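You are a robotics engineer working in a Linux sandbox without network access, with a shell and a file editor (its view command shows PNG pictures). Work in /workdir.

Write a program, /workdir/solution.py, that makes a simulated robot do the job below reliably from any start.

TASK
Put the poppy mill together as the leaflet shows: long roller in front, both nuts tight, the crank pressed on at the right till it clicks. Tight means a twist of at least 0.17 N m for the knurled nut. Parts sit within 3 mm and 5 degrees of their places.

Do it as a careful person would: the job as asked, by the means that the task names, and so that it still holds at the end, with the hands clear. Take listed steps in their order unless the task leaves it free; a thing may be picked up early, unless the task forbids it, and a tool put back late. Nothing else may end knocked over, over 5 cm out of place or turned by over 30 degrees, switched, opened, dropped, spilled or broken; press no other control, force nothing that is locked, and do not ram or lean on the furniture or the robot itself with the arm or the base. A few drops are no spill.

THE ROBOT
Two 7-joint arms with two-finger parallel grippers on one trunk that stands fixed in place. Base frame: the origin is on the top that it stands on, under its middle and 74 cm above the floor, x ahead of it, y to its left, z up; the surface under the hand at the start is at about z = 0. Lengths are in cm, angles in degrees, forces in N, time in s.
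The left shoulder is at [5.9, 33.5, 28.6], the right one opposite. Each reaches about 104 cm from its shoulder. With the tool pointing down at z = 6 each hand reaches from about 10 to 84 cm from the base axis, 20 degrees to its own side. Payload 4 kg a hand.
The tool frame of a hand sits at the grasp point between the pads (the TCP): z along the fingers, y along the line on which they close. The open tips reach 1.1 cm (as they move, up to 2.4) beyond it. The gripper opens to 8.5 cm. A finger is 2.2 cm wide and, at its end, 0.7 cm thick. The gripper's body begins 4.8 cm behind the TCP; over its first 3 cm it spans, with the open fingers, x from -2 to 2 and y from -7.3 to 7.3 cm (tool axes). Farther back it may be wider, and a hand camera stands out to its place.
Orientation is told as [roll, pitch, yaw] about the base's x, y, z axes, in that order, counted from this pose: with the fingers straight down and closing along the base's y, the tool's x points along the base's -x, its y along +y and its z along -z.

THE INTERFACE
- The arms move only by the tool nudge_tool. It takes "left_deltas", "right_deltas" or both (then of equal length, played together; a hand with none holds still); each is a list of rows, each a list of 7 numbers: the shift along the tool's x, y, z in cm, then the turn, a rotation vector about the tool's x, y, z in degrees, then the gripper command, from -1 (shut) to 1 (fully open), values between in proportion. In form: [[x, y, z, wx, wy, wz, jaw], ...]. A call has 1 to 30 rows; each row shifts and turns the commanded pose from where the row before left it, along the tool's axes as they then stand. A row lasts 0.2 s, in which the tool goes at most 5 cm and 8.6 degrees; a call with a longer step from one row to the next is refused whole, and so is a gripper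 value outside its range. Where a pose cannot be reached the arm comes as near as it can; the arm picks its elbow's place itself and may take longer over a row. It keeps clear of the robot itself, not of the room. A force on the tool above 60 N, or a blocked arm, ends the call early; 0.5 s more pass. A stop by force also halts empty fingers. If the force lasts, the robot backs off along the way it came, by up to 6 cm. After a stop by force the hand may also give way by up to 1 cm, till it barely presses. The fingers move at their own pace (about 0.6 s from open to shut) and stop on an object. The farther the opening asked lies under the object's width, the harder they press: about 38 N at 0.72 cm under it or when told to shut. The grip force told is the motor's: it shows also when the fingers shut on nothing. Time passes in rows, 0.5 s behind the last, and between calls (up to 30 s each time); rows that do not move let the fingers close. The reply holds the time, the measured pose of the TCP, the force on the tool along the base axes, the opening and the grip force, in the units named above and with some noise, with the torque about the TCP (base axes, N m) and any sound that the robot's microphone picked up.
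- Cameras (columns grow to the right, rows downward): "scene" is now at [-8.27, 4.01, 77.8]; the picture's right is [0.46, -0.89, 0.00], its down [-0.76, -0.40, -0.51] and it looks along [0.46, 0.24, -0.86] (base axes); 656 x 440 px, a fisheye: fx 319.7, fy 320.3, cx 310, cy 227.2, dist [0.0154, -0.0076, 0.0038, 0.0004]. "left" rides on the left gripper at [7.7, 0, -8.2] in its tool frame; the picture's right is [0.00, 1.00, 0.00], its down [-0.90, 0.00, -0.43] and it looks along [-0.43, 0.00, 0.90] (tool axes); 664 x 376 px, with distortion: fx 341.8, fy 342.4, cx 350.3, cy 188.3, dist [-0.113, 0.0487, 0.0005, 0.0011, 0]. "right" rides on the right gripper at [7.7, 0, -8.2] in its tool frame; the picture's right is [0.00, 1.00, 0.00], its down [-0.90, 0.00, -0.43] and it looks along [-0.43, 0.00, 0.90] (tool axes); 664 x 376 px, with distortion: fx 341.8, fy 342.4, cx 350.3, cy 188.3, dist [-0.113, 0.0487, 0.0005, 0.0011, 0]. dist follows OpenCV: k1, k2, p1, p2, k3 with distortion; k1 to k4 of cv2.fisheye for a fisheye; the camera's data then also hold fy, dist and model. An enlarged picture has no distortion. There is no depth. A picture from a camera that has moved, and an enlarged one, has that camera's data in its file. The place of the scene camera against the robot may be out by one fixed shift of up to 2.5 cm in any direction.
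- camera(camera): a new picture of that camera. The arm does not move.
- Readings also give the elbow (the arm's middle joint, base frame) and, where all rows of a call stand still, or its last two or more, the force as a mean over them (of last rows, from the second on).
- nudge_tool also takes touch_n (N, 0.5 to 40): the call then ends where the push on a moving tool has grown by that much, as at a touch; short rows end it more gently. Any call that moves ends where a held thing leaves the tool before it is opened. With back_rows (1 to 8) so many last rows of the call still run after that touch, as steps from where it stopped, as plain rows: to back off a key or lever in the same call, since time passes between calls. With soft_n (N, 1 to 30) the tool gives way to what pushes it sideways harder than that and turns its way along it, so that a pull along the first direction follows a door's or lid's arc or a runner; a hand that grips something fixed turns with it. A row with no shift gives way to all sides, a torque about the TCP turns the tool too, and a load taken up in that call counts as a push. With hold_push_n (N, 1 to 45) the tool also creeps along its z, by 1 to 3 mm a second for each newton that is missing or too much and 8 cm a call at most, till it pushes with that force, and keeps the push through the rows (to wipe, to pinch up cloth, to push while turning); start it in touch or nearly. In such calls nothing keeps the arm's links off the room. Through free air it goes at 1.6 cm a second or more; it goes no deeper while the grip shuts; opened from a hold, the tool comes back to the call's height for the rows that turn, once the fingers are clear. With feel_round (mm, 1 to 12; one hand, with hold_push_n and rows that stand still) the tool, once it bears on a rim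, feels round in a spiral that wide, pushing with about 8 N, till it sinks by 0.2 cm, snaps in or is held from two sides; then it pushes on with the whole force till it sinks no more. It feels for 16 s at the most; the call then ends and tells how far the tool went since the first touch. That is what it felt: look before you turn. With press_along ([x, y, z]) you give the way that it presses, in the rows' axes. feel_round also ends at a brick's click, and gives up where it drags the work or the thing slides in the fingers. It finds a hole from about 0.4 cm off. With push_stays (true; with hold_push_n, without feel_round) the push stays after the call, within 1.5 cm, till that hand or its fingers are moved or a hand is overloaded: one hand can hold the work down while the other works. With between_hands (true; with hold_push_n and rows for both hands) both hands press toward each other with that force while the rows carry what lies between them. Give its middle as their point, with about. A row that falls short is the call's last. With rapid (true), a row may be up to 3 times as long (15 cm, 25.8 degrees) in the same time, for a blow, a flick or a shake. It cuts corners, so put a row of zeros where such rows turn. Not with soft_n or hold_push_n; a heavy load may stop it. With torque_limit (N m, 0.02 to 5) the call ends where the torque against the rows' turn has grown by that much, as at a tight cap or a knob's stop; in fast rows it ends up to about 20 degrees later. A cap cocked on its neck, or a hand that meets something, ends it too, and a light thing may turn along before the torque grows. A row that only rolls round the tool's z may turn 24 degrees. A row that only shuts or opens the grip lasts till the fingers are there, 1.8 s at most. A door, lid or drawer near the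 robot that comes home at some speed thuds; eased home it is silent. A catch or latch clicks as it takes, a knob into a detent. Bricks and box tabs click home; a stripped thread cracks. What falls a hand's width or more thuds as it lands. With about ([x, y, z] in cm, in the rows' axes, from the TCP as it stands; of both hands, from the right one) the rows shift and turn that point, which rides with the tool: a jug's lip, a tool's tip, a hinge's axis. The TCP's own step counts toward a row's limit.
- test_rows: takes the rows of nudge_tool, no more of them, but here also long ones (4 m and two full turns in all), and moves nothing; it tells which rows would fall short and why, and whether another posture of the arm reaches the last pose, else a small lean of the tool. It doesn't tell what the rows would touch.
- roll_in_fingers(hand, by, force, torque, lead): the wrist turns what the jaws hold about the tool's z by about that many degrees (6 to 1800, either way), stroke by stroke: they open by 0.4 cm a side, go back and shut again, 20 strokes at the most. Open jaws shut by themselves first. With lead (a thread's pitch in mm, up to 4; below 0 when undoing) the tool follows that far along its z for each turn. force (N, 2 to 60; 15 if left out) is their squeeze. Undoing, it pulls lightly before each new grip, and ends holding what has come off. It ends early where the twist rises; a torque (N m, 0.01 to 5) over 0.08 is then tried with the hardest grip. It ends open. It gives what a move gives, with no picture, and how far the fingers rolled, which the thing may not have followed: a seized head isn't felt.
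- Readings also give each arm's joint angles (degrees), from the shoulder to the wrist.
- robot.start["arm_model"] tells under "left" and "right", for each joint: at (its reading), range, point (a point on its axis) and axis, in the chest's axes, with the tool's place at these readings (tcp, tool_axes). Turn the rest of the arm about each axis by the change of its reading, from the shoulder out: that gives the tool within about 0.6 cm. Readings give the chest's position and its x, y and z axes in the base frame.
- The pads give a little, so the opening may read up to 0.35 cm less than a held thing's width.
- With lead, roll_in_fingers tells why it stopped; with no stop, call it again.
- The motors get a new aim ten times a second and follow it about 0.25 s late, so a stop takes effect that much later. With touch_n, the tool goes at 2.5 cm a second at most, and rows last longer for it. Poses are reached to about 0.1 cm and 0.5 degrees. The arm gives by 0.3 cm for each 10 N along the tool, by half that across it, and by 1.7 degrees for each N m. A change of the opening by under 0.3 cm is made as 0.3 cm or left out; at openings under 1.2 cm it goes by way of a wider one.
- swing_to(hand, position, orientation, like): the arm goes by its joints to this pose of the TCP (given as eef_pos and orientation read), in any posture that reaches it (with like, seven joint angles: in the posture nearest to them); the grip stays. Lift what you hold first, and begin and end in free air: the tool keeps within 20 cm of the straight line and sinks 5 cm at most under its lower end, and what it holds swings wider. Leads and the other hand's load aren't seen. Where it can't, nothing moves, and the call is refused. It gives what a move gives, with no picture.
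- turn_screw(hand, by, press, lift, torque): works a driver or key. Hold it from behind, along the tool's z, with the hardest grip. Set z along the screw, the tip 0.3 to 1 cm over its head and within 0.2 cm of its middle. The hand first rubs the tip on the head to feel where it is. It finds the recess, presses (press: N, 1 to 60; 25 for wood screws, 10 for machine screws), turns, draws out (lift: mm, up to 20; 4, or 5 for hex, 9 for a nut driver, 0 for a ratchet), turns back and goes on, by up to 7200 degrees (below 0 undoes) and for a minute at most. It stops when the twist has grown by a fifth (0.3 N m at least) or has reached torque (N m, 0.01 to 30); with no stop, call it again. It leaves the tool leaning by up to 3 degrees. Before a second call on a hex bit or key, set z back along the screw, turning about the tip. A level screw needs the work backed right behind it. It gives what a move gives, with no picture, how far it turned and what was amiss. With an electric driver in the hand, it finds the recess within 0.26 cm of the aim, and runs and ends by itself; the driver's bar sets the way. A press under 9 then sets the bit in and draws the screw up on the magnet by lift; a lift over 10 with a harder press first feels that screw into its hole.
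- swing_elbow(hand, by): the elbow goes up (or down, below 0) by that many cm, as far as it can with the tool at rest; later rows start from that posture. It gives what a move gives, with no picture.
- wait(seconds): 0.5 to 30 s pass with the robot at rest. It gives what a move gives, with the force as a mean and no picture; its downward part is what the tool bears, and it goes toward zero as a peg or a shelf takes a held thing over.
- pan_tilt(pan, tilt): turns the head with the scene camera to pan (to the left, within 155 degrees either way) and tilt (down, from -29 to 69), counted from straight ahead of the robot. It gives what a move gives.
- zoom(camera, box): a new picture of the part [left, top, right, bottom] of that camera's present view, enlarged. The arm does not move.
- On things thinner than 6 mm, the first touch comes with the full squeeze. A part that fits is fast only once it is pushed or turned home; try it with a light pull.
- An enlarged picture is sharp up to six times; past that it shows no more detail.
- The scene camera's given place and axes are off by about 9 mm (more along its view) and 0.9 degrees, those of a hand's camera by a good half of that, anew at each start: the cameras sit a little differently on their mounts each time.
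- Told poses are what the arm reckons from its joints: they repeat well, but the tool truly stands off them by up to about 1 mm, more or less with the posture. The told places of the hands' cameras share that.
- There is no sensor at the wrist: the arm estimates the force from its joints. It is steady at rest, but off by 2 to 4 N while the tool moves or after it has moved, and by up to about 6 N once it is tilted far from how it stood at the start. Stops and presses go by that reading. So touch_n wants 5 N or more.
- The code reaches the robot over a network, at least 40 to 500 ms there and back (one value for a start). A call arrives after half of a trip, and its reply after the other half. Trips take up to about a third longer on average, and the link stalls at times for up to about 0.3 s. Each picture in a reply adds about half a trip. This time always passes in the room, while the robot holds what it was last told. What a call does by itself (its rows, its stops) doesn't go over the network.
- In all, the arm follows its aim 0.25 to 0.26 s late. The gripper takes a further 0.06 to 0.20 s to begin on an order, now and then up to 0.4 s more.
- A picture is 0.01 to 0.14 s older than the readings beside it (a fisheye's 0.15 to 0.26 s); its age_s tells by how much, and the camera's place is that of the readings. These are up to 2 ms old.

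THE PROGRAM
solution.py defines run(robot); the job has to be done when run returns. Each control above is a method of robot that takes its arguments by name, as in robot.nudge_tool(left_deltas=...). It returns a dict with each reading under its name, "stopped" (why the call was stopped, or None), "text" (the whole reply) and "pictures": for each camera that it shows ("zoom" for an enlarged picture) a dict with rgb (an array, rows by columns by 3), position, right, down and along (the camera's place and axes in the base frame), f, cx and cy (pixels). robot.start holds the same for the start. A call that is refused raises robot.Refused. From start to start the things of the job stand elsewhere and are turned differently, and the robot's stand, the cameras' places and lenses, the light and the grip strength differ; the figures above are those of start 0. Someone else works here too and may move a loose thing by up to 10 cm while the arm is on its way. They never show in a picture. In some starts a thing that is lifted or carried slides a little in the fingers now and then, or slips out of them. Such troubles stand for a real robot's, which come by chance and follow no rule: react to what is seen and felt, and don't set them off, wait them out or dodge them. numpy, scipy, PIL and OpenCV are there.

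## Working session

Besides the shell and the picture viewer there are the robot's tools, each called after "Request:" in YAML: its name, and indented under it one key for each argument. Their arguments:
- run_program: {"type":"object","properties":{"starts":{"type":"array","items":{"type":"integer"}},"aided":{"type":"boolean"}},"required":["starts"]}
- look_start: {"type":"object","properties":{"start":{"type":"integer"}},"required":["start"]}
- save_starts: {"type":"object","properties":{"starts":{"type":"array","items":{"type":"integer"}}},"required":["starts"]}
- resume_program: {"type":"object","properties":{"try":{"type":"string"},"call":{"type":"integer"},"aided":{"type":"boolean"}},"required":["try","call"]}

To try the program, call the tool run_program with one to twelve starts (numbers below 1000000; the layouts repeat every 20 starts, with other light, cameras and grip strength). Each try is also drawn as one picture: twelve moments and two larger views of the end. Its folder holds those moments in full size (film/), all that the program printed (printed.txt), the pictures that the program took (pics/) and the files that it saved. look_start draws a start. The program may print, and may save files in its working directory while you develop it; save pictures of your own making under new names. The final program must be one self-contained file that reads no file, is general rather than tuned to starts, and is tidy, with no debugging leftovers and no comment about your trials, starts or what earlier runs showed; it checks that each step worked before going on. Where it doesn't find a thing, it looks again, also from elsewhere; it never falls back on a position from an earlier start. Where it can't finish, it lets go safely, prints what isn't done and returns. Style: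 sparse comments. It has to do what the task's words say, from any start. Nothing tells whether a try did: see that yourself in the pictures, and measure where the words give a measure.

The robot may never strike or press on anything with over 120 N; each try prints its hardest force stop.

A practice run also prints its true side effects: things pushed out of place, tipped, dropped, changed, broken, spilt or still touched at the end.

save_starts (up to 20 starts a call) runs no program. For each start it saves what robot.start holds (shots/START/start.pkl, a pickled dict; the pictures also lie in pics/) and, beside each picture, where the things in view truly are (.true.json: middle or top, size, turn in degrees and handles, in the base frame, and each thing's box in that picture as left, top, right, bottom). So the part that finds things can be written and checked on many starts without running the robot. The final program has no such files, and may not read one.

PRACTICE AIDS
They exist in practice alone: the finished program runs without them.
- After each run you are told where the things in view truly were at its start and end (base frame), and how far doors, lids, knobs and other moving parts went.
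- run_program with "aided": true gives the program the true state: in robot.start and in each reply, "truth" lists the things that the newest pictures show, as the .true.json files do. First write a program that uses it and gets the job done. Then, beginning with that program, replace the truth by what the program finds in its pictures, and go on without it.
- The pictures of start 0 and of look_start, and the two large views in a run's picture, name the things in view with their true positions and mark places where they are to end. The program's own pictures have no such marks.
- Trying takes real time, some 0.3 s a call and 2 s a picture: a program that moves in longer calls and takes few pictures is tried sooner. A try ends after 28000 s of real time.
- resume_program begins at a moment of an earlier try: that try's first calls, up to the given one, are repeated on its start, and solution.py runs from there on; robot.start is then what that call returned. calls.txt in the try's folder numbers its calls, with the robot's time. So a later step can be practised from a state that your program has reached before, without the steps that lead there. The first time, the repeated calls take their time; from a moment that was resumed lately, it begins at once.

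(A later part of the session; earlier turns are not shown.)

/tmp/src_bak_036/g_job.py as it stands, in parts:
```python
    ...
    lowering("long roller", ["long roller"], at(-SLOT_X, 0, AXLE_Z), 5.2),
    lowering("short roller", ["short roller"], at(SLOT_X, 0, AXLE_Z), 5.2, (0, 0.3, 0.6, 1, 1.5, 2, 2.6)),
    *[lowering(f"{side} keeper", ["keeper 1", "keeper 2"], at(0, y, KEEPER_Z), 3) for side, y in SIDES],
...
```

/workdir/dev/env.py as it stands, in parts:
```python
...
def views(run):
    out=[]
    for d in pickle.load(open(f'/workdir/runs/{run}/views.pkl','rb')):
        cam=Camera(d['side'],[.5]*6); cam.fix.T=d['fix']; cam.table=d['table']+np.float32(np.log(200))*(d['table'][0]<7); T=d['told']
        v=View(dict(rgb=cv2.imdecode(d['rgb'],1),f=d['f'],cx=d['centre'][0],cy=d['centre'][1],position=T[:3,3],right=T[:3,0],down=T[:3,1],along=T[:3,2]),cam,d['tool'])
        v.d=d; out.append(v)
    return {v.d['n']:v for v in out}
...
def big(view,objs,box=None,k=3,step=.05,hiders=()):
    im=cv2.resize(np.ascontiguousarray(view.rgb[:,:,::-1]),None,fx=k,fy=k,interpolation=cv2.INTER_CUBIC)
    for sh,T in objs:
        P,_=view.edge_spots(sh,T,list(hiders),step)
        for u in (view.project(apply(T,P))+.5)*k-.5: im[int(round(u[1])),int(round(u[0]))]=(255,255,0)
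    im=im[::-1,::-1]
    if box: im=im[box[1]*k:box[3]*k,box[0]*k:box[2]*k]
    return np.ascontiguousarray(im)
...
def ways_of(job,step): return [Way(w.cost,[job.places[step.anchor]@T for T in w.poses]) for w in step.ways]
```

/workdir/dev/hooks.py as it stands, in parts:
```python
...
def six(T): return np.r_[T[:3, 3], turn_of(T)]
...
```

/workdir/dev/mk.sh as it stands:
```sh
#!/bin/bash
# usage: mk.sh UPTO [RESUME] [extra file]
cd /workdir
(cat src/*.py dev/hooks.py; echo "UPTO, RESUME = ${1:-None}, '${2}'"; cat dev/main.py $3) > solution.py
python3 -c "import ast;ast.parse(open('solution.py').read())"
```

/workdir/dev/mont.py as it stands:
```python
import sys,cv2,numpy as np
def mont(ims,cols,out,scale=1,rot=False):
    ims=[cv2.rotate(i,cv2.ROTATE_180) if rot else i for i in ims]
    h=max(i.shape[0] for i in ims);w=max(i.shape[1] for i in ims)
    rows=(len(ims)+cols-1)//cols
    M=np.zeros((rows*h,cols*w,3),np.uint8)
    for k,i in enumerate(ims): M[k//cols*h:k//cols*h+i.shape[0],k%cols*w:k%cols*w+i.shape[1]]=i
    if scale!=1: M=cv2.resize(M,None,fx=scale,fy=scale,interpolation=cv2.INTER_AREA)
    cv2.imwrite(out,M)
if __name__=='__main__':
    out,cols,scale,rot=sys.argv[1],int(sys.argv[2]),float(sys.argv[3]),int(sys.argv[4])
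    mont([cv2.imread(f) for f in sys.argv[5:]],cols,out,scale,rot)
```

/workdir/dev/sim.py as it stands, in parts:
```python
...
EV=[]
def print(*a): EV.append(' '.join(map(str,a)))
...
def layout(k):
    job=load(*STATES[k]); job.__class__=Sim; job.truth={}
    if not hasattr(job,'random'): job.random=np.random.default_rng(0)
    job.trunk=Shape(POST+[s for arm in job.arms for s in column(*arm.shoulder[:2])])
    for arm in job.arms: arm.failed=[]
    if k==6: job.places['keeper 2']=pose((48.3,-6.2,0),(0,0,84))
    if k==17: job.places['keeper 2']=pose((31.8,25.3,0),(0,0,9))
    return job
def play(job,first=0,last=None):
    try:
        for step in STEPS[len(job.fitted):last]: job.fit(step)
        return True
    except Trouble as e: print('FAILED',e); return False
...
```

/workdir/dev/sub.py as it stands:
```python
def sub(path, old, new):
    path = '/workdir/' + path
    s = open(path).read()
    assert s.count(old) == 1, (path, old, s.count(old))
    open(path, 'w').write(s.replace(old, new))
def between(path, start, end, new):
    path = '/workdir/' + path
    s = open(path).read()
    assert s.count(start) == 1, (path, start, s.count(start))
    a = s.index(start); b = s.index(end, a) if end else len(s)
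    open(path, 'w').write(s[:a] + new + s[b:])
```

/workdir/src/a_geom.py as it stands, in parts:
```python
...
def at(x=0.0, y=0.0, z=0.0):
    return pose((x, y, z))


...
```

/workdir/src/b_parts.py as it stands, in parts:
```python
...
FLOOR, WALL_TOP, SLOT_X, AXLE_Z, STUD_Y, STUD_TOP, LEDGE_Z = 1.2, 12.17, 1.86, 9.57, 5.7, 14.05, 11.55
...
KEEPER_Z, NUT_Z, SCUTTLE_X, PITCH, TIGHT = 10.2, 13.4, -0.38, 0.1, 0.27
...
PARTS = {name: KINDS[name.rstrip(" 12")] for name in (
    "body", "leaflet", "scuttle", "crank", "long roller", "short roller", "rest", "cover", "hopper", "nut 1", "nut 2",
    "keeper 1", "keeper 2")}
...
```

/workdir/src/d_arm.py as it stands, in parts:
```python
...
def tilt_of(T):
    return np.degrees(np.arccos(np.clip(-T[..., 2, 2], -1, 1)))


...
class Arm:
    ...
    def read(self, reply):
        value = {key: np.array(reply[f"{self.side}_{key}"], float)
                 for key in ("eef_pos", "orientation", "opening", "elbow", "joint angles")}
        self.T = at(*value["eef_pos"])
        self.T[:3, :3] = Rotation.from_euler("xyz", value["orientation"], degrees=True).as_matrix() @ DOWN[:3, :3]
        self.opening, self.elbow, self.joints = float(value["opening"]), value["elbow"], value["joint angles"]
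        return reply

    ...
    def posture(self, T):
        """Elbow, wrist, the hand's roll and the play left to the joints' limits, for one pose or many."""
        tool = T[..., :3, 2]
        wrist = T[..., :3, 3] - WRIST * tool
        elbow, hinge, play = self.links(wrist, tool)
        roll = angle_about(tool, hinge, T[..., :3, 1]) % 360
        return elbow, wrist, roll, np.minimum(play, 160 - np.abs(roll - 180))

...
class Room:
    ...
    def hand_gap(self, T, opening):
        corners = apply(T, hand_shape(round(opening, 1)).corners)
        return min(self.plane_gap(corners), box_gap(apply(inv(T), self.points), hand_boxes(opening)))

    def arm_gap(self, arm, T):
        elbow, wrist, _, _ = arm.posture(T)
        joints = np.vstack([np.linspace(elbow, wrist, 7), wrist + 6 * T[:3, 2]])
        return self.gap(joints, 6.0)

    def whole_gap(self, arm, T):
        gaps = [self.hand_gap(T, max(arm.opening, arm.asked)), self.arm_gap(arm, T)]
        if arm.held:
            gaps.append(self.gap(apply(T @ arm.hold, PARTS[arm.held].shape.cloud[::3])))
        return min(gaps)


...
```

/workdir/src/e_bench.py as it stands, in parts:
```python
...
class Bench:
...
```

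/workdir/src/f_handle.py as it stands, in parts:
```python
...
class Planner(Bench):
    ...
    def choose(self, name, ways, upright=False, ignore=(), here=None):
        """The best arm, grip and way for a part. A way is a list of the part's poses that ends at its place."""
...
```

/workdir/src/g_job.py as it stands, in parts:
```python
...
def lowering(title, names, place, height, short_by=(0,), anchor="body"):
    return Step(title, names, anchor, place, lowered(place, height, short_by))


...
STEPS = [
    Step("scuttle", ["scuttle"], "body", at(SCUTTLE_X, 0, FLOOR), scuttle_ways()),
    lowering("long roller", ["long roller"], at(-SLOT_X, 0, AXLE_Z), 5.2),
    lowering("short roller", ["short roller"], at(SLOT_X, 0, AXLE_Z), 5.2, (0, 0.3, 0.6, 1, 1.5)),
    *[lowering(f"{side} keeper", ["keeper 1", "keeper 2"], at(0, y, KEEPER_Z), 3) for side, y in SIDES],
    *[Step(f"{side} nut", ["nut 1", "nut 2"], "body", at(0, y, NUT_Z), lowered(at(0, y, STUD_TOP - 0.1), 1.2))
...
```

Request:
run_program:
  starts: [400,401,402,403,404,405,406]

```text
start 400: the program ran to its end; ended at 870 s after 319 calls; force stops 0; side effects: none; picture: runs/038_start400/film.png
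truly, at the start (base frame, cm): meal scuttle middle [21.8, 5.5, 2.5], turned -119.0 degrees; long roller middle [22.6, -11.0, 2.8], turned 31.0 degrees; short roller middle [15.8, -13.5, 2.8], turned 31.0 degrees; axle keeper middle [39.7, 40.9, 1.6], turned 66.0 degrees; axle keeper middle [30.0, 18.5, 1.6], turned 6.0 degrees; seed hopper middle [60.6, 8.2, 4.3], turned 101.0 degrees; hopper cover middle [35.5, -21.4, 1.8], turned -171.0 degrees; knurled nut middle [41.7, 20.8, 0.8], turned -78.0 degrees; knurled nut middle [43.4, 27.5, 0.8], turned 173.0 degrees; mill crank middle [24.9, -29.5, 1.1], turned -75.0 degrees; leaflet middle [66.0, -32.7, 13.3], turned -87.0 degrees; roller rest middle [18.9, -11.6, 1.6], turned -59.0 degrees
truly, at the end (base frame, cm): meal scuttle middle [38.3, 0.1, 3.7], turned -90.0 degrees; long roller middle [38.0, -1.3, 9.6], turned 180.0 degrees; short roller middle [41.6, 0.1, 9.6], turned 0.0 degrees; axle keeper middle [39.7, -5.6, 11.8], turned 90.0 degrees; axle keeper middle [39.7, 5.8, 11.8], turned -90.0 degrees; seed hopper middle [39.8, 0.1, 15.9], turned 90.0 degrees; hopper cover middle [39.8, 0.2, 21.2], turned -89.0 degrees; knurled nut middle [39.8, 5.7, 14.2], turned 137.0 degrees; knurled nut middle [39.8, -5.7, 14.2], turned 128.0 degrees; mill crank middle [37.9, -10.2, 6.3], turned 179.0 degrees
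[253] PRESS False 24 [-1.  0. -0.] went 0.12
[265] PRESS True 26 [-1.  0. -0.] went 0.13
[284] caught hopper
[319] The poppy mill is put together.

start 401: the program ran to its end; ended at 937 s after 391 calls; force stops 0; side effects: none; picture: runs/038_start401/film.png
truly, at the start (base frame, cm): meal scuttle middle [19.9, 7.7, 2.5], turned -93.0 degrees; long roller middle [23.6, -24.9, 2.8], turned -34.0 degrees; short roller middle [18.4, -19.8, 2.8], turned -34.0 degrees; axle keeper middle [19.2, -3.9, 1.6], turned -144.0 degrees; axle keeper middle [35.3, 17.9, 1.6], turned 17.0 degrees; seed hopper middle [47.7, 14.7, 4.3], turned -142.0 degrees; hopper cover middle [39.6, -23.4, 1.8], turned 20.0 degrees; knurled nut middle [29.5, 25.3, 0.8], turned 92.0 degrees; knurled nut middle [46.3, 29.5, 0.8], turned -122.0 degrees; mill crank middle [16.8, -41.9, 1.1], turned -123.0 degrees; leaflet middle [65.4, -31.0, 13.3], turned -90.0 degrees; roller rest middle [21.4, -21.8, 1.6], turned -124.0 degrees
truly, at the end (base frame, cm): meal scuttle middle [38.3, -5.0, 3.7], turned -90.0 degrees; axle keeper middle [39.7, 0.8, 11.8], turned -90.0 degrees; axle keeper middle [39.8, -10.7, 11.8], turned 90.0 degrees; seed hopper middle [39.8, -4.9, 15.9], turned -90.0 degrees; hopper cover middle [39.8, -4.9, 21.2], turned 90.0 degrees; knurled nut middle [39.8, 0.7, 14.2], turned 64.0 degrees; knurled nut middle [39.8, -10.7, 14.2], turned -169.0 degrees; mill crank middle [37.9, -15.2, 6.3], turned 179.0 degrees
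[136] caught keeper 1
[143] caught keeper 1
[150] caught keeper 1
[157] caught keeper 1
[164] caught keeper 1
[171] caught keeper 1
[172] left keeper: the keeper 1 doesn't go home
[172] LAY keeper 1 [48. 44.] [0]
[311] LAY crank [ 41. -42.] [0]
[343] PRESS True 24 [ 1.  0. -0.] went 0.25
[391] The poppy mill is put together.

start 402: the program ran to its end; ended at 1027 s after 398 calls; force stops 0; side effects: none; picture: runs/038_start402/film.png
truly, at the start (base frame, cm): meal scuttle middle [52.5, 17.2, 2.5], turned -13.0 degrees; long roller middle [42.2, -23.6, 2.8], turned -14.0 degrees; short roller middle [35.5, -20.5, 2.8], turned -14.0 degrees; axle keeper middle [27.4, 4.1, 1.6], turned -153.0 degrees; axle keeper middle [39.6, 18.1, 1.6], turned -115.0 degrees; seed hopper middle [57.7, -0.2, 4.3], turned -59.0 degrees; hopper cover middle [42.3, -39.2, 1.8], turned 88.0 degrees; knurled nut middle [35.5, 5.7, 0.8], turned -95.0 degrees; knurled nut middle [32.3, 21.5, 0.8], turned -176.0 degrees; mill crank middle [21.6, -28.1, 2.9], turned -164.0 degrees; roller rest middle [39.1, -21.4, 1.6], turned -104.0 degrees; leaflet middle [64.2, -41.6, 13.3], turned -93.0 degrees
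truly, at the end (base frame, cm): meal scuttle middle [38.3, -5.1, 3.7], turned -90.0 degrees; long roller middle [38.0, -6.3, 9.6], turned 0.0 degrees; short roller middle [41.6, -5.0, 9.6], turned 0.0 degrees; axle keeper middle [39.8, -10.7, 11.8], turned -90.0 degrees; axle keeper middle [39.8, 0.8, 11.8], turned -90.0 degrees; seed hopper middle [39.9, -5.1, 15.9], turned -90.0 degrees; hopper cover middle [39.9, -5.0, 21.2], turned 90.0 degrees; knurled nut middle [39.8, -10.7, 14.2], turned -92.0 degrees; knurled nut middle [39.8, 0.7, 14.2], turned 160.0 degrees; mill crank middle [36.1, -15.2, 6.9], turned -180.0 degrees
[134] caught keeper 1
[138] left keeper: the keeper 1 has slid in the fingers and has to be taken anew
[138] LAY keeper 1 [50. 28.] [0]
[179] right keeper: the fingers didn't close on the keeper 1
[268] LAY nut 2 [48. 36.] [0]
[341] PRESS False 24 [ 0.5 -0.   0.9] went 0.53
[352] PRESS True 26 [ 0.5 -0.   0.9] went 0.11
[398] The poppy mill is put together.

start 403: the program ran to its end; ended at 854 s after 340 calls; force stops 0; side effects: none; picture: runs/038_start403/film.png
truly, at the start (base frame, cm): meal scuttle middle [18.9, -5.6, 2.5], turned -53.0 degrees; long roller middle [34.8, -23.6, 2.8], turned 8.0 degrees; short roller middle [27.5, -23.2, 2.8], turned 8.0 degrees; axle keeper middle [12.1, 6.9, 1.6], turned 78.0 degrees; axle keeper middle [34.2, 18.4, 1.6], turned 27.0 degrees; seed hopper middle [61.2, 0.8, 4.3], turned 79.0 degrees; hopper cover middle [48.0, -30.3, 1.8], turned 100.0 degrees; knurled nut middle [47.7, 13.4, 0.8], turned -140.0 degrees; knurled nut middle [32.7, 29.0, 0.8], turned 40.0 degrees; mill crank middle [36.0, -43.5, 2.9], turned -164.0 degrees; leaflet middle [66.6,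 -32.1, 13.3], turned -91.0 degrees; roller rest middle [31.1, -22.7, 1.6], turned -82.0 degrees
truly, at the end (base frame, cm): meal scuttle middle [38.2, -5.0, 3.7], turned -90.0 degrees; long roller middle [37.9, -6.3, 9.6], turned 0.0 degrees; short roller middle [41.6, -5.0, 9.6], turned 0.0 degrees; axle keeper middle [39.7, -10.7, 11.8], turned 90.0 degrees; axle keeper middle [39.8, 0.7, 11.8], turned 90.0 degrees; seed hopper middle [39.7, -5.0, 15.9], turned 90.0 degrees; hopper cover middle [39.7, -4.9, 21.2], turned 91.0 degrees; knurled nut middle [39.8, 0.7, 14.2], turned -150.0 degrees; knurled nut middle [39.8, -10.7, 14.2], turned -13.0 degrees; mill crank middle [37.9, -15.2, 6.3], turned 180.0 degrees
[57] scuttle: the fingers met something on their way to the scuttle
[281] PRESS False 24 [0.3 0.  1. ] went 0.1
[293] PRESS True 32 [ 0.3 -0.   1. ] went 0.11
[340] The poppy mill is put together.

start 404: the program ran to its end; ended at 856 s after 302 calls; force stops 0; side effects: none; picture: runs/038_start404/film.png
truly, at the start (base frame, cm): meal scuttle middle [27.1, 11.9, 2.5], turned 172.0 degrees; long roller middle [44.2, -33.3, 2.8], turned -8.0 degrees; short roller middle [37.3, -30.9, 2.8], turned -8.0 degrees; axle keeper middle [49.0, 15.0, 1.6], turned -113.0 degrees; axle keeper middle [10.3, 9.4, 1.6], turned 53.0 degrees; seed hopper middle [58.0, -2.4, 4.3], turned -161.0 degrees; hopper cover middle [18.0, -8.0, 1.8], turned 154.0 degrees; knurled nut middle [42.4, 8.5, 0.8], turned -64.0 degrees; knurled nut middle [29.9, 30.9, 0.8], turned -33.0 degrees; mill crank middle [20.6, -33.3, 2.9], turned 154.0 degrees; roller rest middle [40.9, -31.4, 1.6], turned -98.0 degrees
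truly, at the end (base frame, cm): meal scuttle middle [38.3, -10.0, 3.7], turned -90.0 degrees; long roller middle [38.0, -11.3, 9.6], turned 0.0 degrees; short roller middle [41.7, -10.0, 9.6], turned -180.0 degrees; axle keeper middle [39.8, -4.3, 11.8], turned -90.0 degrees; axle keeper middle [39.7, -15.7, 11.8], turned -90.0 degrees; seed hopper middle [39.8, -10.1, 15.9], turned -90.0 degrees; hopper cover middle [39.7, -10.1, 21.2], turned 91.0 degrees; knurled nut middle [39.8, -4.3, 14.2], turned -84.0 degrees; knurled nut middle [39.8, -15.7, 14.2], turned -72.0 degrees; mill crank middle [37.9, -20.2, 6.3], turned 180.0 degrees
[252] PRESS True 19 [ 0.5 -0.   0.8] went 0.22
[302] The poppy mill is put together.

start 405: the program ran to its end; ended at 926 s after 328 calls; force stops 0; side effects: none; picture: runs/038_start405/film.png
truly, at the start (base frame, cm): meal scuttle middle [17.1, 17.6, 2.5], turned -153.0 degrees; long roller middle [17.1, -21.4, 2.8], turned -24.0 degrees; short roller middle [11.1, -17.2, 2.8], turned -24.0 degrees; axle keeper middle [17.2, 4.8, 1.6], turned -118.0 degrees; axle keeper middle [45.9, 31.7, 1.6], turned -124.0 degrees; seed hopper middle [51.8, 0.3, 4.3], turned -151.0 degrees; hopper cover middle [36.4, -27.4, 1.8], turned 109.0 degrees; knurled nut middle [32.4, 21.0, 0.8], turned 55.0 degrees; knurled nut middle [37.7, 20.4, 0.8], turned -114.0 degrees; mill crank middle [22.8, -36.5, 1.1], turned 0.0 degrees; roller rest middle [14.5, -18.7, 1.6], turned -114.0 degrees
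truly, at the end (base frame, cm): meal scuttle middle [33.3, -5.0, 3.7], turned -90.0 degrees; long roller middle [32.9, -6.3, 9.6], turned -180.0 degrees; short roller middle [36.6, -5.0, 9.6], turned -180.0 degrees; axle keeper middle [34.8, 0.8, 11.8], turned -90.0 degrees; axle keeper middle [34.8, -10.6, 11.8], turned -90.0 degrees; seed hopper middle [34.8, -4.9, 15.9], turned -90.0 degrees; hopper cover middle [34.8, -4.9, 21.2], turned 90.0 degrees; knurled nut middle [34.8, -10.7, 14.2], turned 34.0 degrees; knurled nut middle [34.8, 0.7, 14.2], turned -139.0 degrees; mill crank middle [32.9, -15.2, 6.3], turned 179.0 degrees
[251] LAY crank [44. 23.] [0]
[279] PRESS True 14 [-1.  0.  0.] went 0.12
[328] The poppy mill is put together.

start 406: the program ran to its end; ended at 1066 s after 369 calls; force stops 0; side effects: none; picture: runs/038_start406/film.png
truly, at the start (base frame, cm): meal scuttle middle [22.7, -9.9, 2.5], turned 119.0 degrees; long roller middle [31.7, -33.6, 2.8], turned 23.0 degrees; short roller middle [24.5, -35.2, 2.8], turned 23.0 degrees; axle keeper middle [48.3, -6.2, 1.6], turned 174.0 degrees; axle keeper middle [22.2, 3.1, 1.6], turned -74.0 degrees; seed hopper middle [53.8, 13.0, 4.3], turned 164.0 degrees; hopper cover middle [46.7, -26.9, 1.8], turned -112.0 degrees; knurled nut middle [42.7, 11.9, 0.8], turned -104.0 degrees; knurled nut middle [39.2, 20.3, 0.8], turned -93.0 degrees; mill crank middle [44.7, -42.1, 1.1], turned 142.0 degrees; roller rest middle [27.9, -33.7, 1.6], turned -67.0 degrees
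truly, at the end (base frame, cm): meal scuttle middle [38.3, -10.0, 3.7], turned -90.0 degrees; long roller middle [37.9, -11.3, 9.6], turned -180.0 degrees; short roller middle [41.6, -10.0, 9.6], turned 180.0 degrees; axle keeper middle [39.8, -4.2, 11.8], turned 90.0 degrees; axle keeper middle [39.8, -15.7, 11.8], turned -90.0 degrees; seed hopper middle [39.8, -10.0, 15.9], turned 90.0 degrees; hopper cover middle [39.8, -10.1, 21.2], turned -90.0 degrees; knurled nut middle [39.8, -4.3, 14.2], turned -134.0 degrees; knurled nut middle [39.8, -15.7, 14.2], turned -120.0 degrees; mill crank middle [37.9, -20.2, 6.3], turned 177.0 degrees
[78] LAY scuttle [49. 37.] [0]
[289] PRESS True 14 [ 1. -0.  0.] went 0.15
[296] crank: the crank isn't to be seen where it was put
[334] caught hopper
[369] The poppy mill is put together.
```

```bash
cd /workdir; for r in 038_start401 038_start402; do echo == $r; awk '/STEP left keeper/{f=1} /STEP right keeper/{f=0} f' runs/$r/say.txt | grep "sight hold\|anchor\|feel\|PRINT\|CHECK\|match sight" | awk '/match sight/{gsub(/\[/,"",$0); s=s" "$6; next} {if(s) print "   scores" s; s=""; print}' | head -42 | cut -c1-170; done
```

```text
== 038_start401
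[126 186s]   feel short -0.02 err [ 0.01 -0.06  0.02  0.29 -0.04 -0.04] F [0.9, -0.9, -0.3]
   scores 0.55 0.57 0.64 0.64 0.57 0.57 0.44 0.44 0.38 0.4 0.57 0.54 0.59 0.59 0.54 0.53 0.44 0.45 0.45 0.45
[133 193s]   sight hold [ 0.4   0.01 -0.11] [-0.03  2.02  0.76]
[133 193s]   anchor [ 0.04 -0.03 -0.02  0.    0.    0.03]
[136 196s]   feel short 2.53 err [-0.15 -0.06 -2.52  0.26 -0.18  0.2 ] F [1.3, -1.5, 0.8]
[136 196s] PRINT caught keeper 1
   scores 0.54 0.54 0.55 0.55 0.43 0.47 0.39 0.38 0.5 0.49 0.57 0.57 0.55 0.61 0.48 0.49 0.41 0.41 0.47 0.48
[140 198s]   sight hold [-0.18 -0.    0.16] [ 0.04 -0.18 -0.23]
[140 198s]   anchor [ 0.04 -0.03 -0.04  0.01  0.    0.04]
[143 202s]   feel short 0.33 err [ 0.06 -0.   -0.34  0.1   0.84 -0.13] F [2.5, 1.2, 6.3]
[143 202s] PRINT caught keeper 1
   scores 0.45 0.49 0.64 0.64 0.49 0.49 0.43 0.42 0.46 0.55 0.52 0.52 0.56 0.62 0.47 0.5 0.44 0.42 0.51 0.48
[147 204s]   sight hold [ 0.09  0.   -0.07] [0.03 0.82 0.09]
[147 204s]   anchor [ 0.03 -0.02 -0.03  0.    0.    0.03]
[150 208s]   feel short 0.43 err [ 0.2  -0.02 -0.45 -0.18  0.26 -0.25] F [2.8, -0.9, 0.4]
[150 208s] PRINT caught keeper 1
   scores 0.58 0.58 0.55 0.54 0.49 0.49 0.4 0.4 0.51 0.51 0.62 0.62 0.67 0.68 0.4 0.42 0.42 0.41 0.52 0.51
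[154 211s]   sight hold [-0.1  -0.    0.29] [-0.03  0.81 -0.56]
[154 211s]   anchor [ 0.04 -0.03 -0.03  0.   -0.    0.01]
[157 214s]   feel short 1.96 err [-0.1  -0.02 -1.96 -0.19  0.06 -0.33] F [-0.6, -0.6, 2.2]
[157 214s] PRINT caught keeper 1
   scores 0.71 0.71 0.75
[161 216s]   sight hold [-0.01  0.   -0.17] [ 0.02 -1.18  0.21]
[161 216s]   anchor [ 0.02 -0.02 -0.04  0.   -0.01  0.01]
[164 219s]   feel short 2.13 err [ 0.01 -0.02 -2.13 -0.17 -0.13 -0.12] F [0.3, -0.1, 1.1]
[164 219s] PRINT caught keeper 1
   scores 0.75
[168 220s]   sight hold [-0.19 -0.01  0.13] [-0.   -2.26 -0.19]
[168 220s]   anchor [ 0.04 -0.04 -0.03  0.01 -0.    0.01]
[171 223s]   feel short 1.97 err [ 0.03 -0.12 -1.98 -0.16  0.01  0.2 ] F [0.9, -0.8, 1.1]
[171 223s] PRINT caught keeper 1
[172 224s] PRINT left keeper: the keeper 1 doesn't go home
[172 224s] PRINT LAY keeper 1 [48. 44.] [0]
   scores 0.81
[177 231s]   sight hold [0.01 0.   0.01] [ 0.02  0.72 -0.06]
[179 234s]   feel short 0.17 err [ 0.08  0.   -0.17  0.37  0.04 -0.28] F [1.1, -1.1, 0.9]
[190 251s]   feel short 0.08 err [-0.04  0.07 -0.08  0.09  0.08 -0.01] F [1.2, -1.3, -0.4]
   scores 0.64 0.65 0.65 0.65 0.61 0.6 0.36 0.36 0.39 0.39 0.59 0.61 0.6 0.6 0.54 0.53 0.48 0.49 0.49 0.48
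[197 259s]   sight hold [ 0.18  0.01 -0.01] [0.07 0.53 0.26]
[197 259s]   anchor [-0.    0.02 -0.03  0.   -0.   -0.02]
[200 263s]   feel short 0.19 err [ 0.07 -0.04 -0.19  0.46  0.02 -0.06] F [-0.7, 0.4, 1.0]
[203 266s]   anchor [-0.   -0.02 -0.04  0.01 -0.    0.01]
== 038_start402
[124 202s]   feel short -0.04 err [-0.01 -0.02  0.04 -0.31 -0.24  0.31] F [-1.5, 0.0, 1.4]
   scores 0.56 0.56 0.73 0.72 0.62 0.63 0.42 0.42 0.63 0.63 0.53 0.54 0.7 0.7 0.57 0.57 0.42 0.4 0.55 0.55
[131 211s]   sight hold [ 0.13  0.02 -0.19] [0.31 1.79 0.12]
[131 211s]   anchor [ 0.04  0.01 -0.04 -0.   -0.   -0.01]
[134 216s]   feel short 0.35 err [ 0.03  0.03 -0.36 -0.09  0.19  0.2 ] F [-0.6, -0.4, 1.6]
[134 216s] PRINT caught keeper 1
   scores 0.58 0.56 0.73 0.74 0.66 0.65 0.44 0.43 0.54 0.57 0.67 0.68 0.74 0.75 0.67 0.67 0.41 0.41 0.43 0.44
[138 218s]   sight hold [ 0.07  0.   -0.07] [0.09 0.62 0.1 ]
[138 218s]   anchor [ 0.05  0.02 -0.04  0.   -0.    0.01]
[138 218s] PRINT left keeper: the keeper 1 has slid in the fingers and has to be taken anew
[138 218s] PRINT LAY keeper 1 [50. 28.] [0]
   scores 0.78
[143 225s]   sight hold [-0.23 -0.02  0.22] [-0.24 -1.61 -0.31]
[145 228s]   feel short 0.23 err [-0.01  0.04 -0.23 -0.44  0.01  0.  ] F [-2.1, 0.2, 6.8]
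[156 248s]   feel short -0.06 err [-0.12 -0.    0.06 -0.01 -0.36 -0.08] F [-0.2, -0.7, -0.2]
   scores 0.67 0.69 0.7 0.7 0.57 0.57 0.41 0.39 0.62 0.62 0.71 0.7 0.64 0.63 0.51 0.5 0.41 0.43 0.63 0.62
[163 256s]   sight hold [ 0.13  0.   -0.09] [ 0.05  0.19 -0.06]
[163 256s]   anchor [-0.   -0.03 -0.05  0.01 -0.01 -0.02]
[166 260s]   feel short 0.09 err [-0.04 -0.05 -0.09  0.14  0.08 -0.09] F [0.1, 0.7, -0.4]
[169 263s]   anchor [-0.02 -0.03 -0.06  0.01  0.    0.04]
[169 263s] CHECK keeper 2 [   0.03    5.76   10.22    0.31    0.19 -179.99]
```

```bash
cd /workdir; export OMP_NUM_THREADS=1 OPENBLAS_NUM_THREADS=1; cat > /tmp/a.py <<'E'
exec(open('/workdir/dev/env.py').read())
ims=[]
for run,n,m in (('038_start401',133,140),('038_start402',131,138)):
    V=views(run); v=V[n]; v.rgb=(255*(v.rgb/255.)**.55).astype(np.uint8)
    row=[big(v,[(PARTS['keeper 1'].shape,v.tool@h)],k=2,step=.08)[:, 330:1000] for h in (v.d['hold'],V[m].d['hold'])]
    ims.append(np.hstack(row)[:700])
cv2.imwrite('/tmp/a.png',np.vstack(ims))
E
python3 /tmp/a.py
```

```text
(no output)
```

View /tmp/a.png

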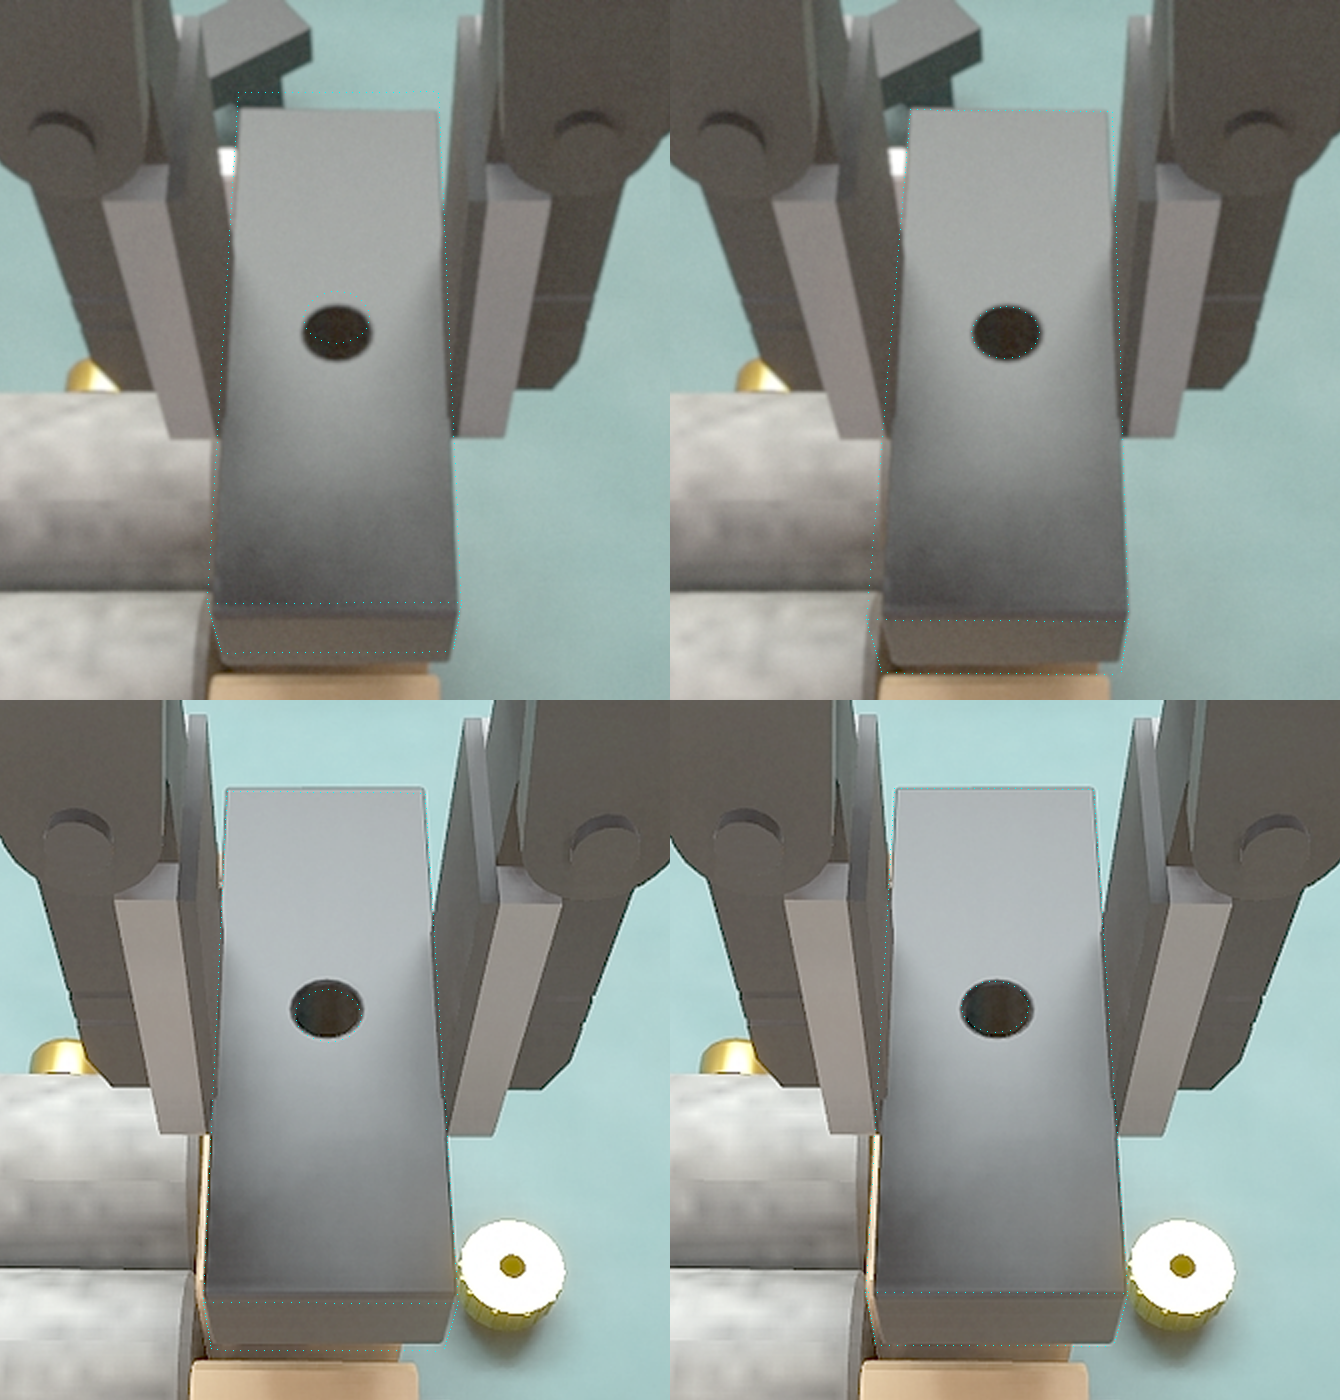

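```bash
cd /workdir; python3 - <<'E'
exec(open('/workdir/dev/sub.py').read())
sub('src/g_job.py','at(0, y, KEEPER_Z), 3)','at(0, y, KEEPER_Z), 6.5)')
E
export OMP_NUM_THREADS=1 OPENBLAS_NUM_THREADS=1; (python3 dev/sim.py 0 1 2 3 4 5 6 7 8 9 > /tmp/sa.txt 2>&1 &); timeout 560 python3 dev/sim.py 10 11 12 13 14 15 16 17 18 19 > /tmp/sb.txt 2>&1; while pgrep -f dev/sim.py >/dev/null; do sleep 2; done; cat /tmp/sa.txt /tmp/sb.txt | cut -c1-200; dev/mk.sh 5
```

```text
0 True 4s 
1 True 43s lay cra [ 41. -42.] [0] | 34s
2 True 14s lay nut [48. 24.] [0] | 6s
3 True 8s 
4 True 8s 
5 True 40s lay cra [44. 23.] [0] | 31s
6 True 29s lay scu [49. 37.] [0] | 19s
7 True 8s 
8 True 9s lay hop [48. 36.] [0] | 1s
9 True 8s 
10 True 11s 
11 True 107s short roller: the right arm finds no clear way | lay sho [ 44. -24.] [0] | untaken short roller left | untaken short roller left | untaken short roller left | lay cra [ 49. -22.] [2] | 36
12 True 6s 
13 True 36s lay cra [44. 29.] [0] | 28s
14 True 8s 
15 True 7s lay hop [48. 20.] [0] | 1s
16 True 8s lay nut [48. 28.] [0] | 3s
17 True 11s lay hop [48. 42.] [0] | 1s | lay nut [22.  8.] [0] | 4s
18 True 68s lay scu [49. 25.] [0] | 23s | lay nut [46. 18.] [0] | 4s | lay cra [43. 21.] [0] | 33s
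19 True 7s 
```

```bash
cd /workdir; export OMP_NUM_THREADS=1 OPENBLAS_NUM_THREADS=1; grep -h "choose short roller [lr]" runs/0{28_start211,34_start311}/say.txt | cut -c1-200; grep "^11" /tmp/sb.txt; cat > /tmp/a.py <<'E'
exec(open('/workdir/dev/sim.py').read())
for sb in ((0,.3,.6,1,1.5),(0,.3,.6,1,1.5,2,2.6)):
    STEPS[2]=lowering("short roller", ["short roller"], at(SLOT_X, 0, AXLE_Z), 5.2, sb)
    job=layout(11); EV.clear(); play(job,0,2)
    p=job.choose('short roller',ways_of(job,STEPS[2])); B=p.poses[-1]@p.grip; A=job.places['short roller']@p.grip
    builtins.print(p.arm.side,p.width,p.cost,six(A),tilt_of(A),p.arm.posture(A)[2:],six(B),tilt_of(B),p.arm.posture(B)[2:],p.way.cost, job.walls, six(job.places['leaflet']))
    play(job,0,3); builtins.print(EV)
E
python3 /tmp/a.py
```

```text
[92 138s] choose short roller right w 3.6 open 5.800000000000001 pick [ 69.77 -21.91   4.2 ] tilt 0 roll 171 play 30 put [55.03  6.77 13.67] tilt 0 roll 219 play 29 6.0s
[90 155s] choose short roller left w 3.6 open 4.5 pick [ 69.45 -21.33   4.31] tilt 30 roll 139 play 7 put [55.12  7.84 10.84] tilt 45 roll 222 play 46 4.5s
11 True 107s short roller: the right arm finds no clear way | lay sho [ 44. -24.] [0] | untaken short roller left | untaken short roller left | untaken short roller left | lay cra [ 49. -22.] [2] | 36s | lay cra [24. -9.] [0] | 36s
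right 3.6 11.261262029424062 [  69.34  -22.17    4.52 -173.94  -27.82  -22.9 ] 15.000342331686753 (np.float64(166.97501922750953), np.float64(26.17057174977556)) [ 54.61   7.57  12.57 148.89   5.26  19.6 ] 33.22594220328757 (np.float64(233.0537427337435), np.float64(12.039044858839077)) 3.75 [(np.float32(-0.0), np.float32(-1.0), 0, np.float32(41.99999))] [ 81.77  31.08   0.01   0.    -0.   -88.65]
['short roller: the right arm finds no clear way', 'lay sho [ 44. -24.] [0]', 'untaken short roller left', 'untaken short roller left', 'untaken short roller left']
right 3.6 10.56442409059492 [  69.78  -22.02    4.28 -177.74  -28.43   -0.  ] 0.00035097782059539376 (np.float64(171.5881936296329), np.float64(29.724456626374092)) [  55.07    6.7    13.67 -180.     -0.02   -0.  ] 0.0 (np.float64(218.95888058709622), np.float64(29.44280278982592)) 6.5 [(np.float32(-0.0), np.float32(-1.0), 0, np.float32(41.99999))] [ 81.77  31.08   0.01   0.    -0.   -88.65]
[]
```

```bash
cd /workdir; export OMP_NUM_THREADS=1 OPENBLAS_NUM_THREADS=1; cat > /tmp/a.py <<'E'
exec(open('/workdir/dev/sim.py').read())
job=layout(11); EV.clear(); play(job,0,2)
_t=Bench.travel
def travel(s,arm,goal):
    room=s.room(arm); A=arm.T
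    r=_t(s,arm,goal)
    builtins.print(arm.side,r,'from',six(A),f'gap {room.whole_gap(arm,A):.1f} play {arm.posture(A)[3]:.0f}','to',six(goal),f'gap {room.whole_gap(arm,goal):.1f} hand {room.hand_gap(goal,arm.asked):.1f} arm {room.arm_gap(arm,goal):.1f} play {arm.posture(goal)[3]:.0f}',[a.parked for a in s.arms]); return r
Bench.travel=travel
play(job,0,3); builtins.print(EV)
for n,T in job.places.items(): builtins.print(n,six(T))
E
python3 /tmp/a.py | cut -c1-230
```

```text
right True from [  55.08    2.98   16.97 -180.     -0.02   -0.  ] gap 3.0 play 35 to [  67.37  -22.82   12.25 -173.94  -27.82  -22.9 ] gap 3.0 hand 3.0 arm 3.0 play 33 [True, False]
right False from [  69.34  -22.17    7.52 -173.94  -27.82  -22.9 ] gap 1.0 play 30 to [ 54.61   7.57  16.27 148.89   5.26  19.6 ] gap -2.9 hand 0.0 arm -2.9 play 10 [True, False]
right True from [  69.34  -22.17    7.52 -173.94  -27.82  -22.9 ] gap 1.0 play 30 to [  44.    -24.46    6.54 -119.27 -119.27  -15.7 ] gap 3.0 hand 3.0 arm 3.0 play 24 [True, False]
right True from [  44.    -26.02    9.13 -119.27 -119.27  -15.7 ] gap 3.0 play 29 to [ 43.41 -26.4   41.05  90.   155.88   0.  ] gap 3.0 hand 3.0 arm 3.0 play 12 [True, False]
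left False from [  43.53   26.35   41.09 -124.77 -129.65    0.34] gap 3.0 play 13 to [  44.    -24.     11.4  -127.28  127.28    0.  ] gap -4.7 hand 0.0 arm -4.7 play 10 [True, True]
left False from [  43.53   26.35   41.09 -124.77 -129.65    0.34] gap 3.0 play 13 to [  44.    -24.     11.4  -127.28 -127.28   -0.  ] gap -4.7 hand 0.0 arm -4.7 play 10 [True, True]
left False from [  43.53   26.35   41.09 -124.77 -129.65    0.34] gap 3.0 play 13 to [  44.    -24.     11.4  -127.28  127.28    0.  ] gap -4.7 hand 0.0 arm -4.7 play 10 [True, True]
right True from [ 43.41 -26.4   41.05  90.   155.88   0.  ] gap 3.0 play 12 to [  44.    -24.     11.4  -127.28 -127.28   -0.  ] gap 3.0 hand 3.0 arm 3.0 play 32 [True, False]
right True from [  44.    -24.      6.4  -127.28 -127.28   -0.  ] gap 2.8 play 24 to [ 55.07   7.17  16.5   -0.01 178.46 -23.49] gap 0.9 hand 3.0 arm 3.0 play 6 [True, False]
['short roller: the right arm finds no clear way', 'lay sho [ 44. -24.] [0]', 'untaken short roller left', 'untaken short roller left', 'untaken short roller left']
body [55.08  4.84  0.    0.    0.   90.01]
leaflet [ 81.77  31.08   0.01   0.    -0.   -88.65]
crank [ 79.55  -6.38   0.     0.    -0.   -82.86]
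rest [ 68.8  -18.56  -0.     0.     0.   108.12]
cover [ 75.83   7.86  -0.01   0.    -0.   131.45]
hopper [ 28.04  12.14   0.    -0.    -0.   100.9 ]
nut 1 [26.21 -5.09 -0.    0.   -0.    0.3 ]
nut 2 [21.48 -8.86 -0.    0.   -0.   -0.08]
keeper 1 [ 27.62 -16.04   0.    -0.    -0.   149.41]
keeper 2 [ 39.98   0.51   0.    -0.    -0.   137.33]
scuttle [55.08  4.46  1.2   0.    0.   90.01]
long roller [55.08  2.98  9.57  0.    0.   90.01]
short roller [ 55.07   6.7    9.57 -11.77 -11.78 -89.43]
```

```bash
cd /workdir; python3 - <<'E'
exec(open('/workdir/dev/sub.py').read())
sub('src/g_job.py','(0, 0.3, 0.6, 1, 1.5)','(0, 0.3, 0.6, 1, 1.5, 2, 2.6)')
E
dev/mk.sh None
```

```text
(no output)
```

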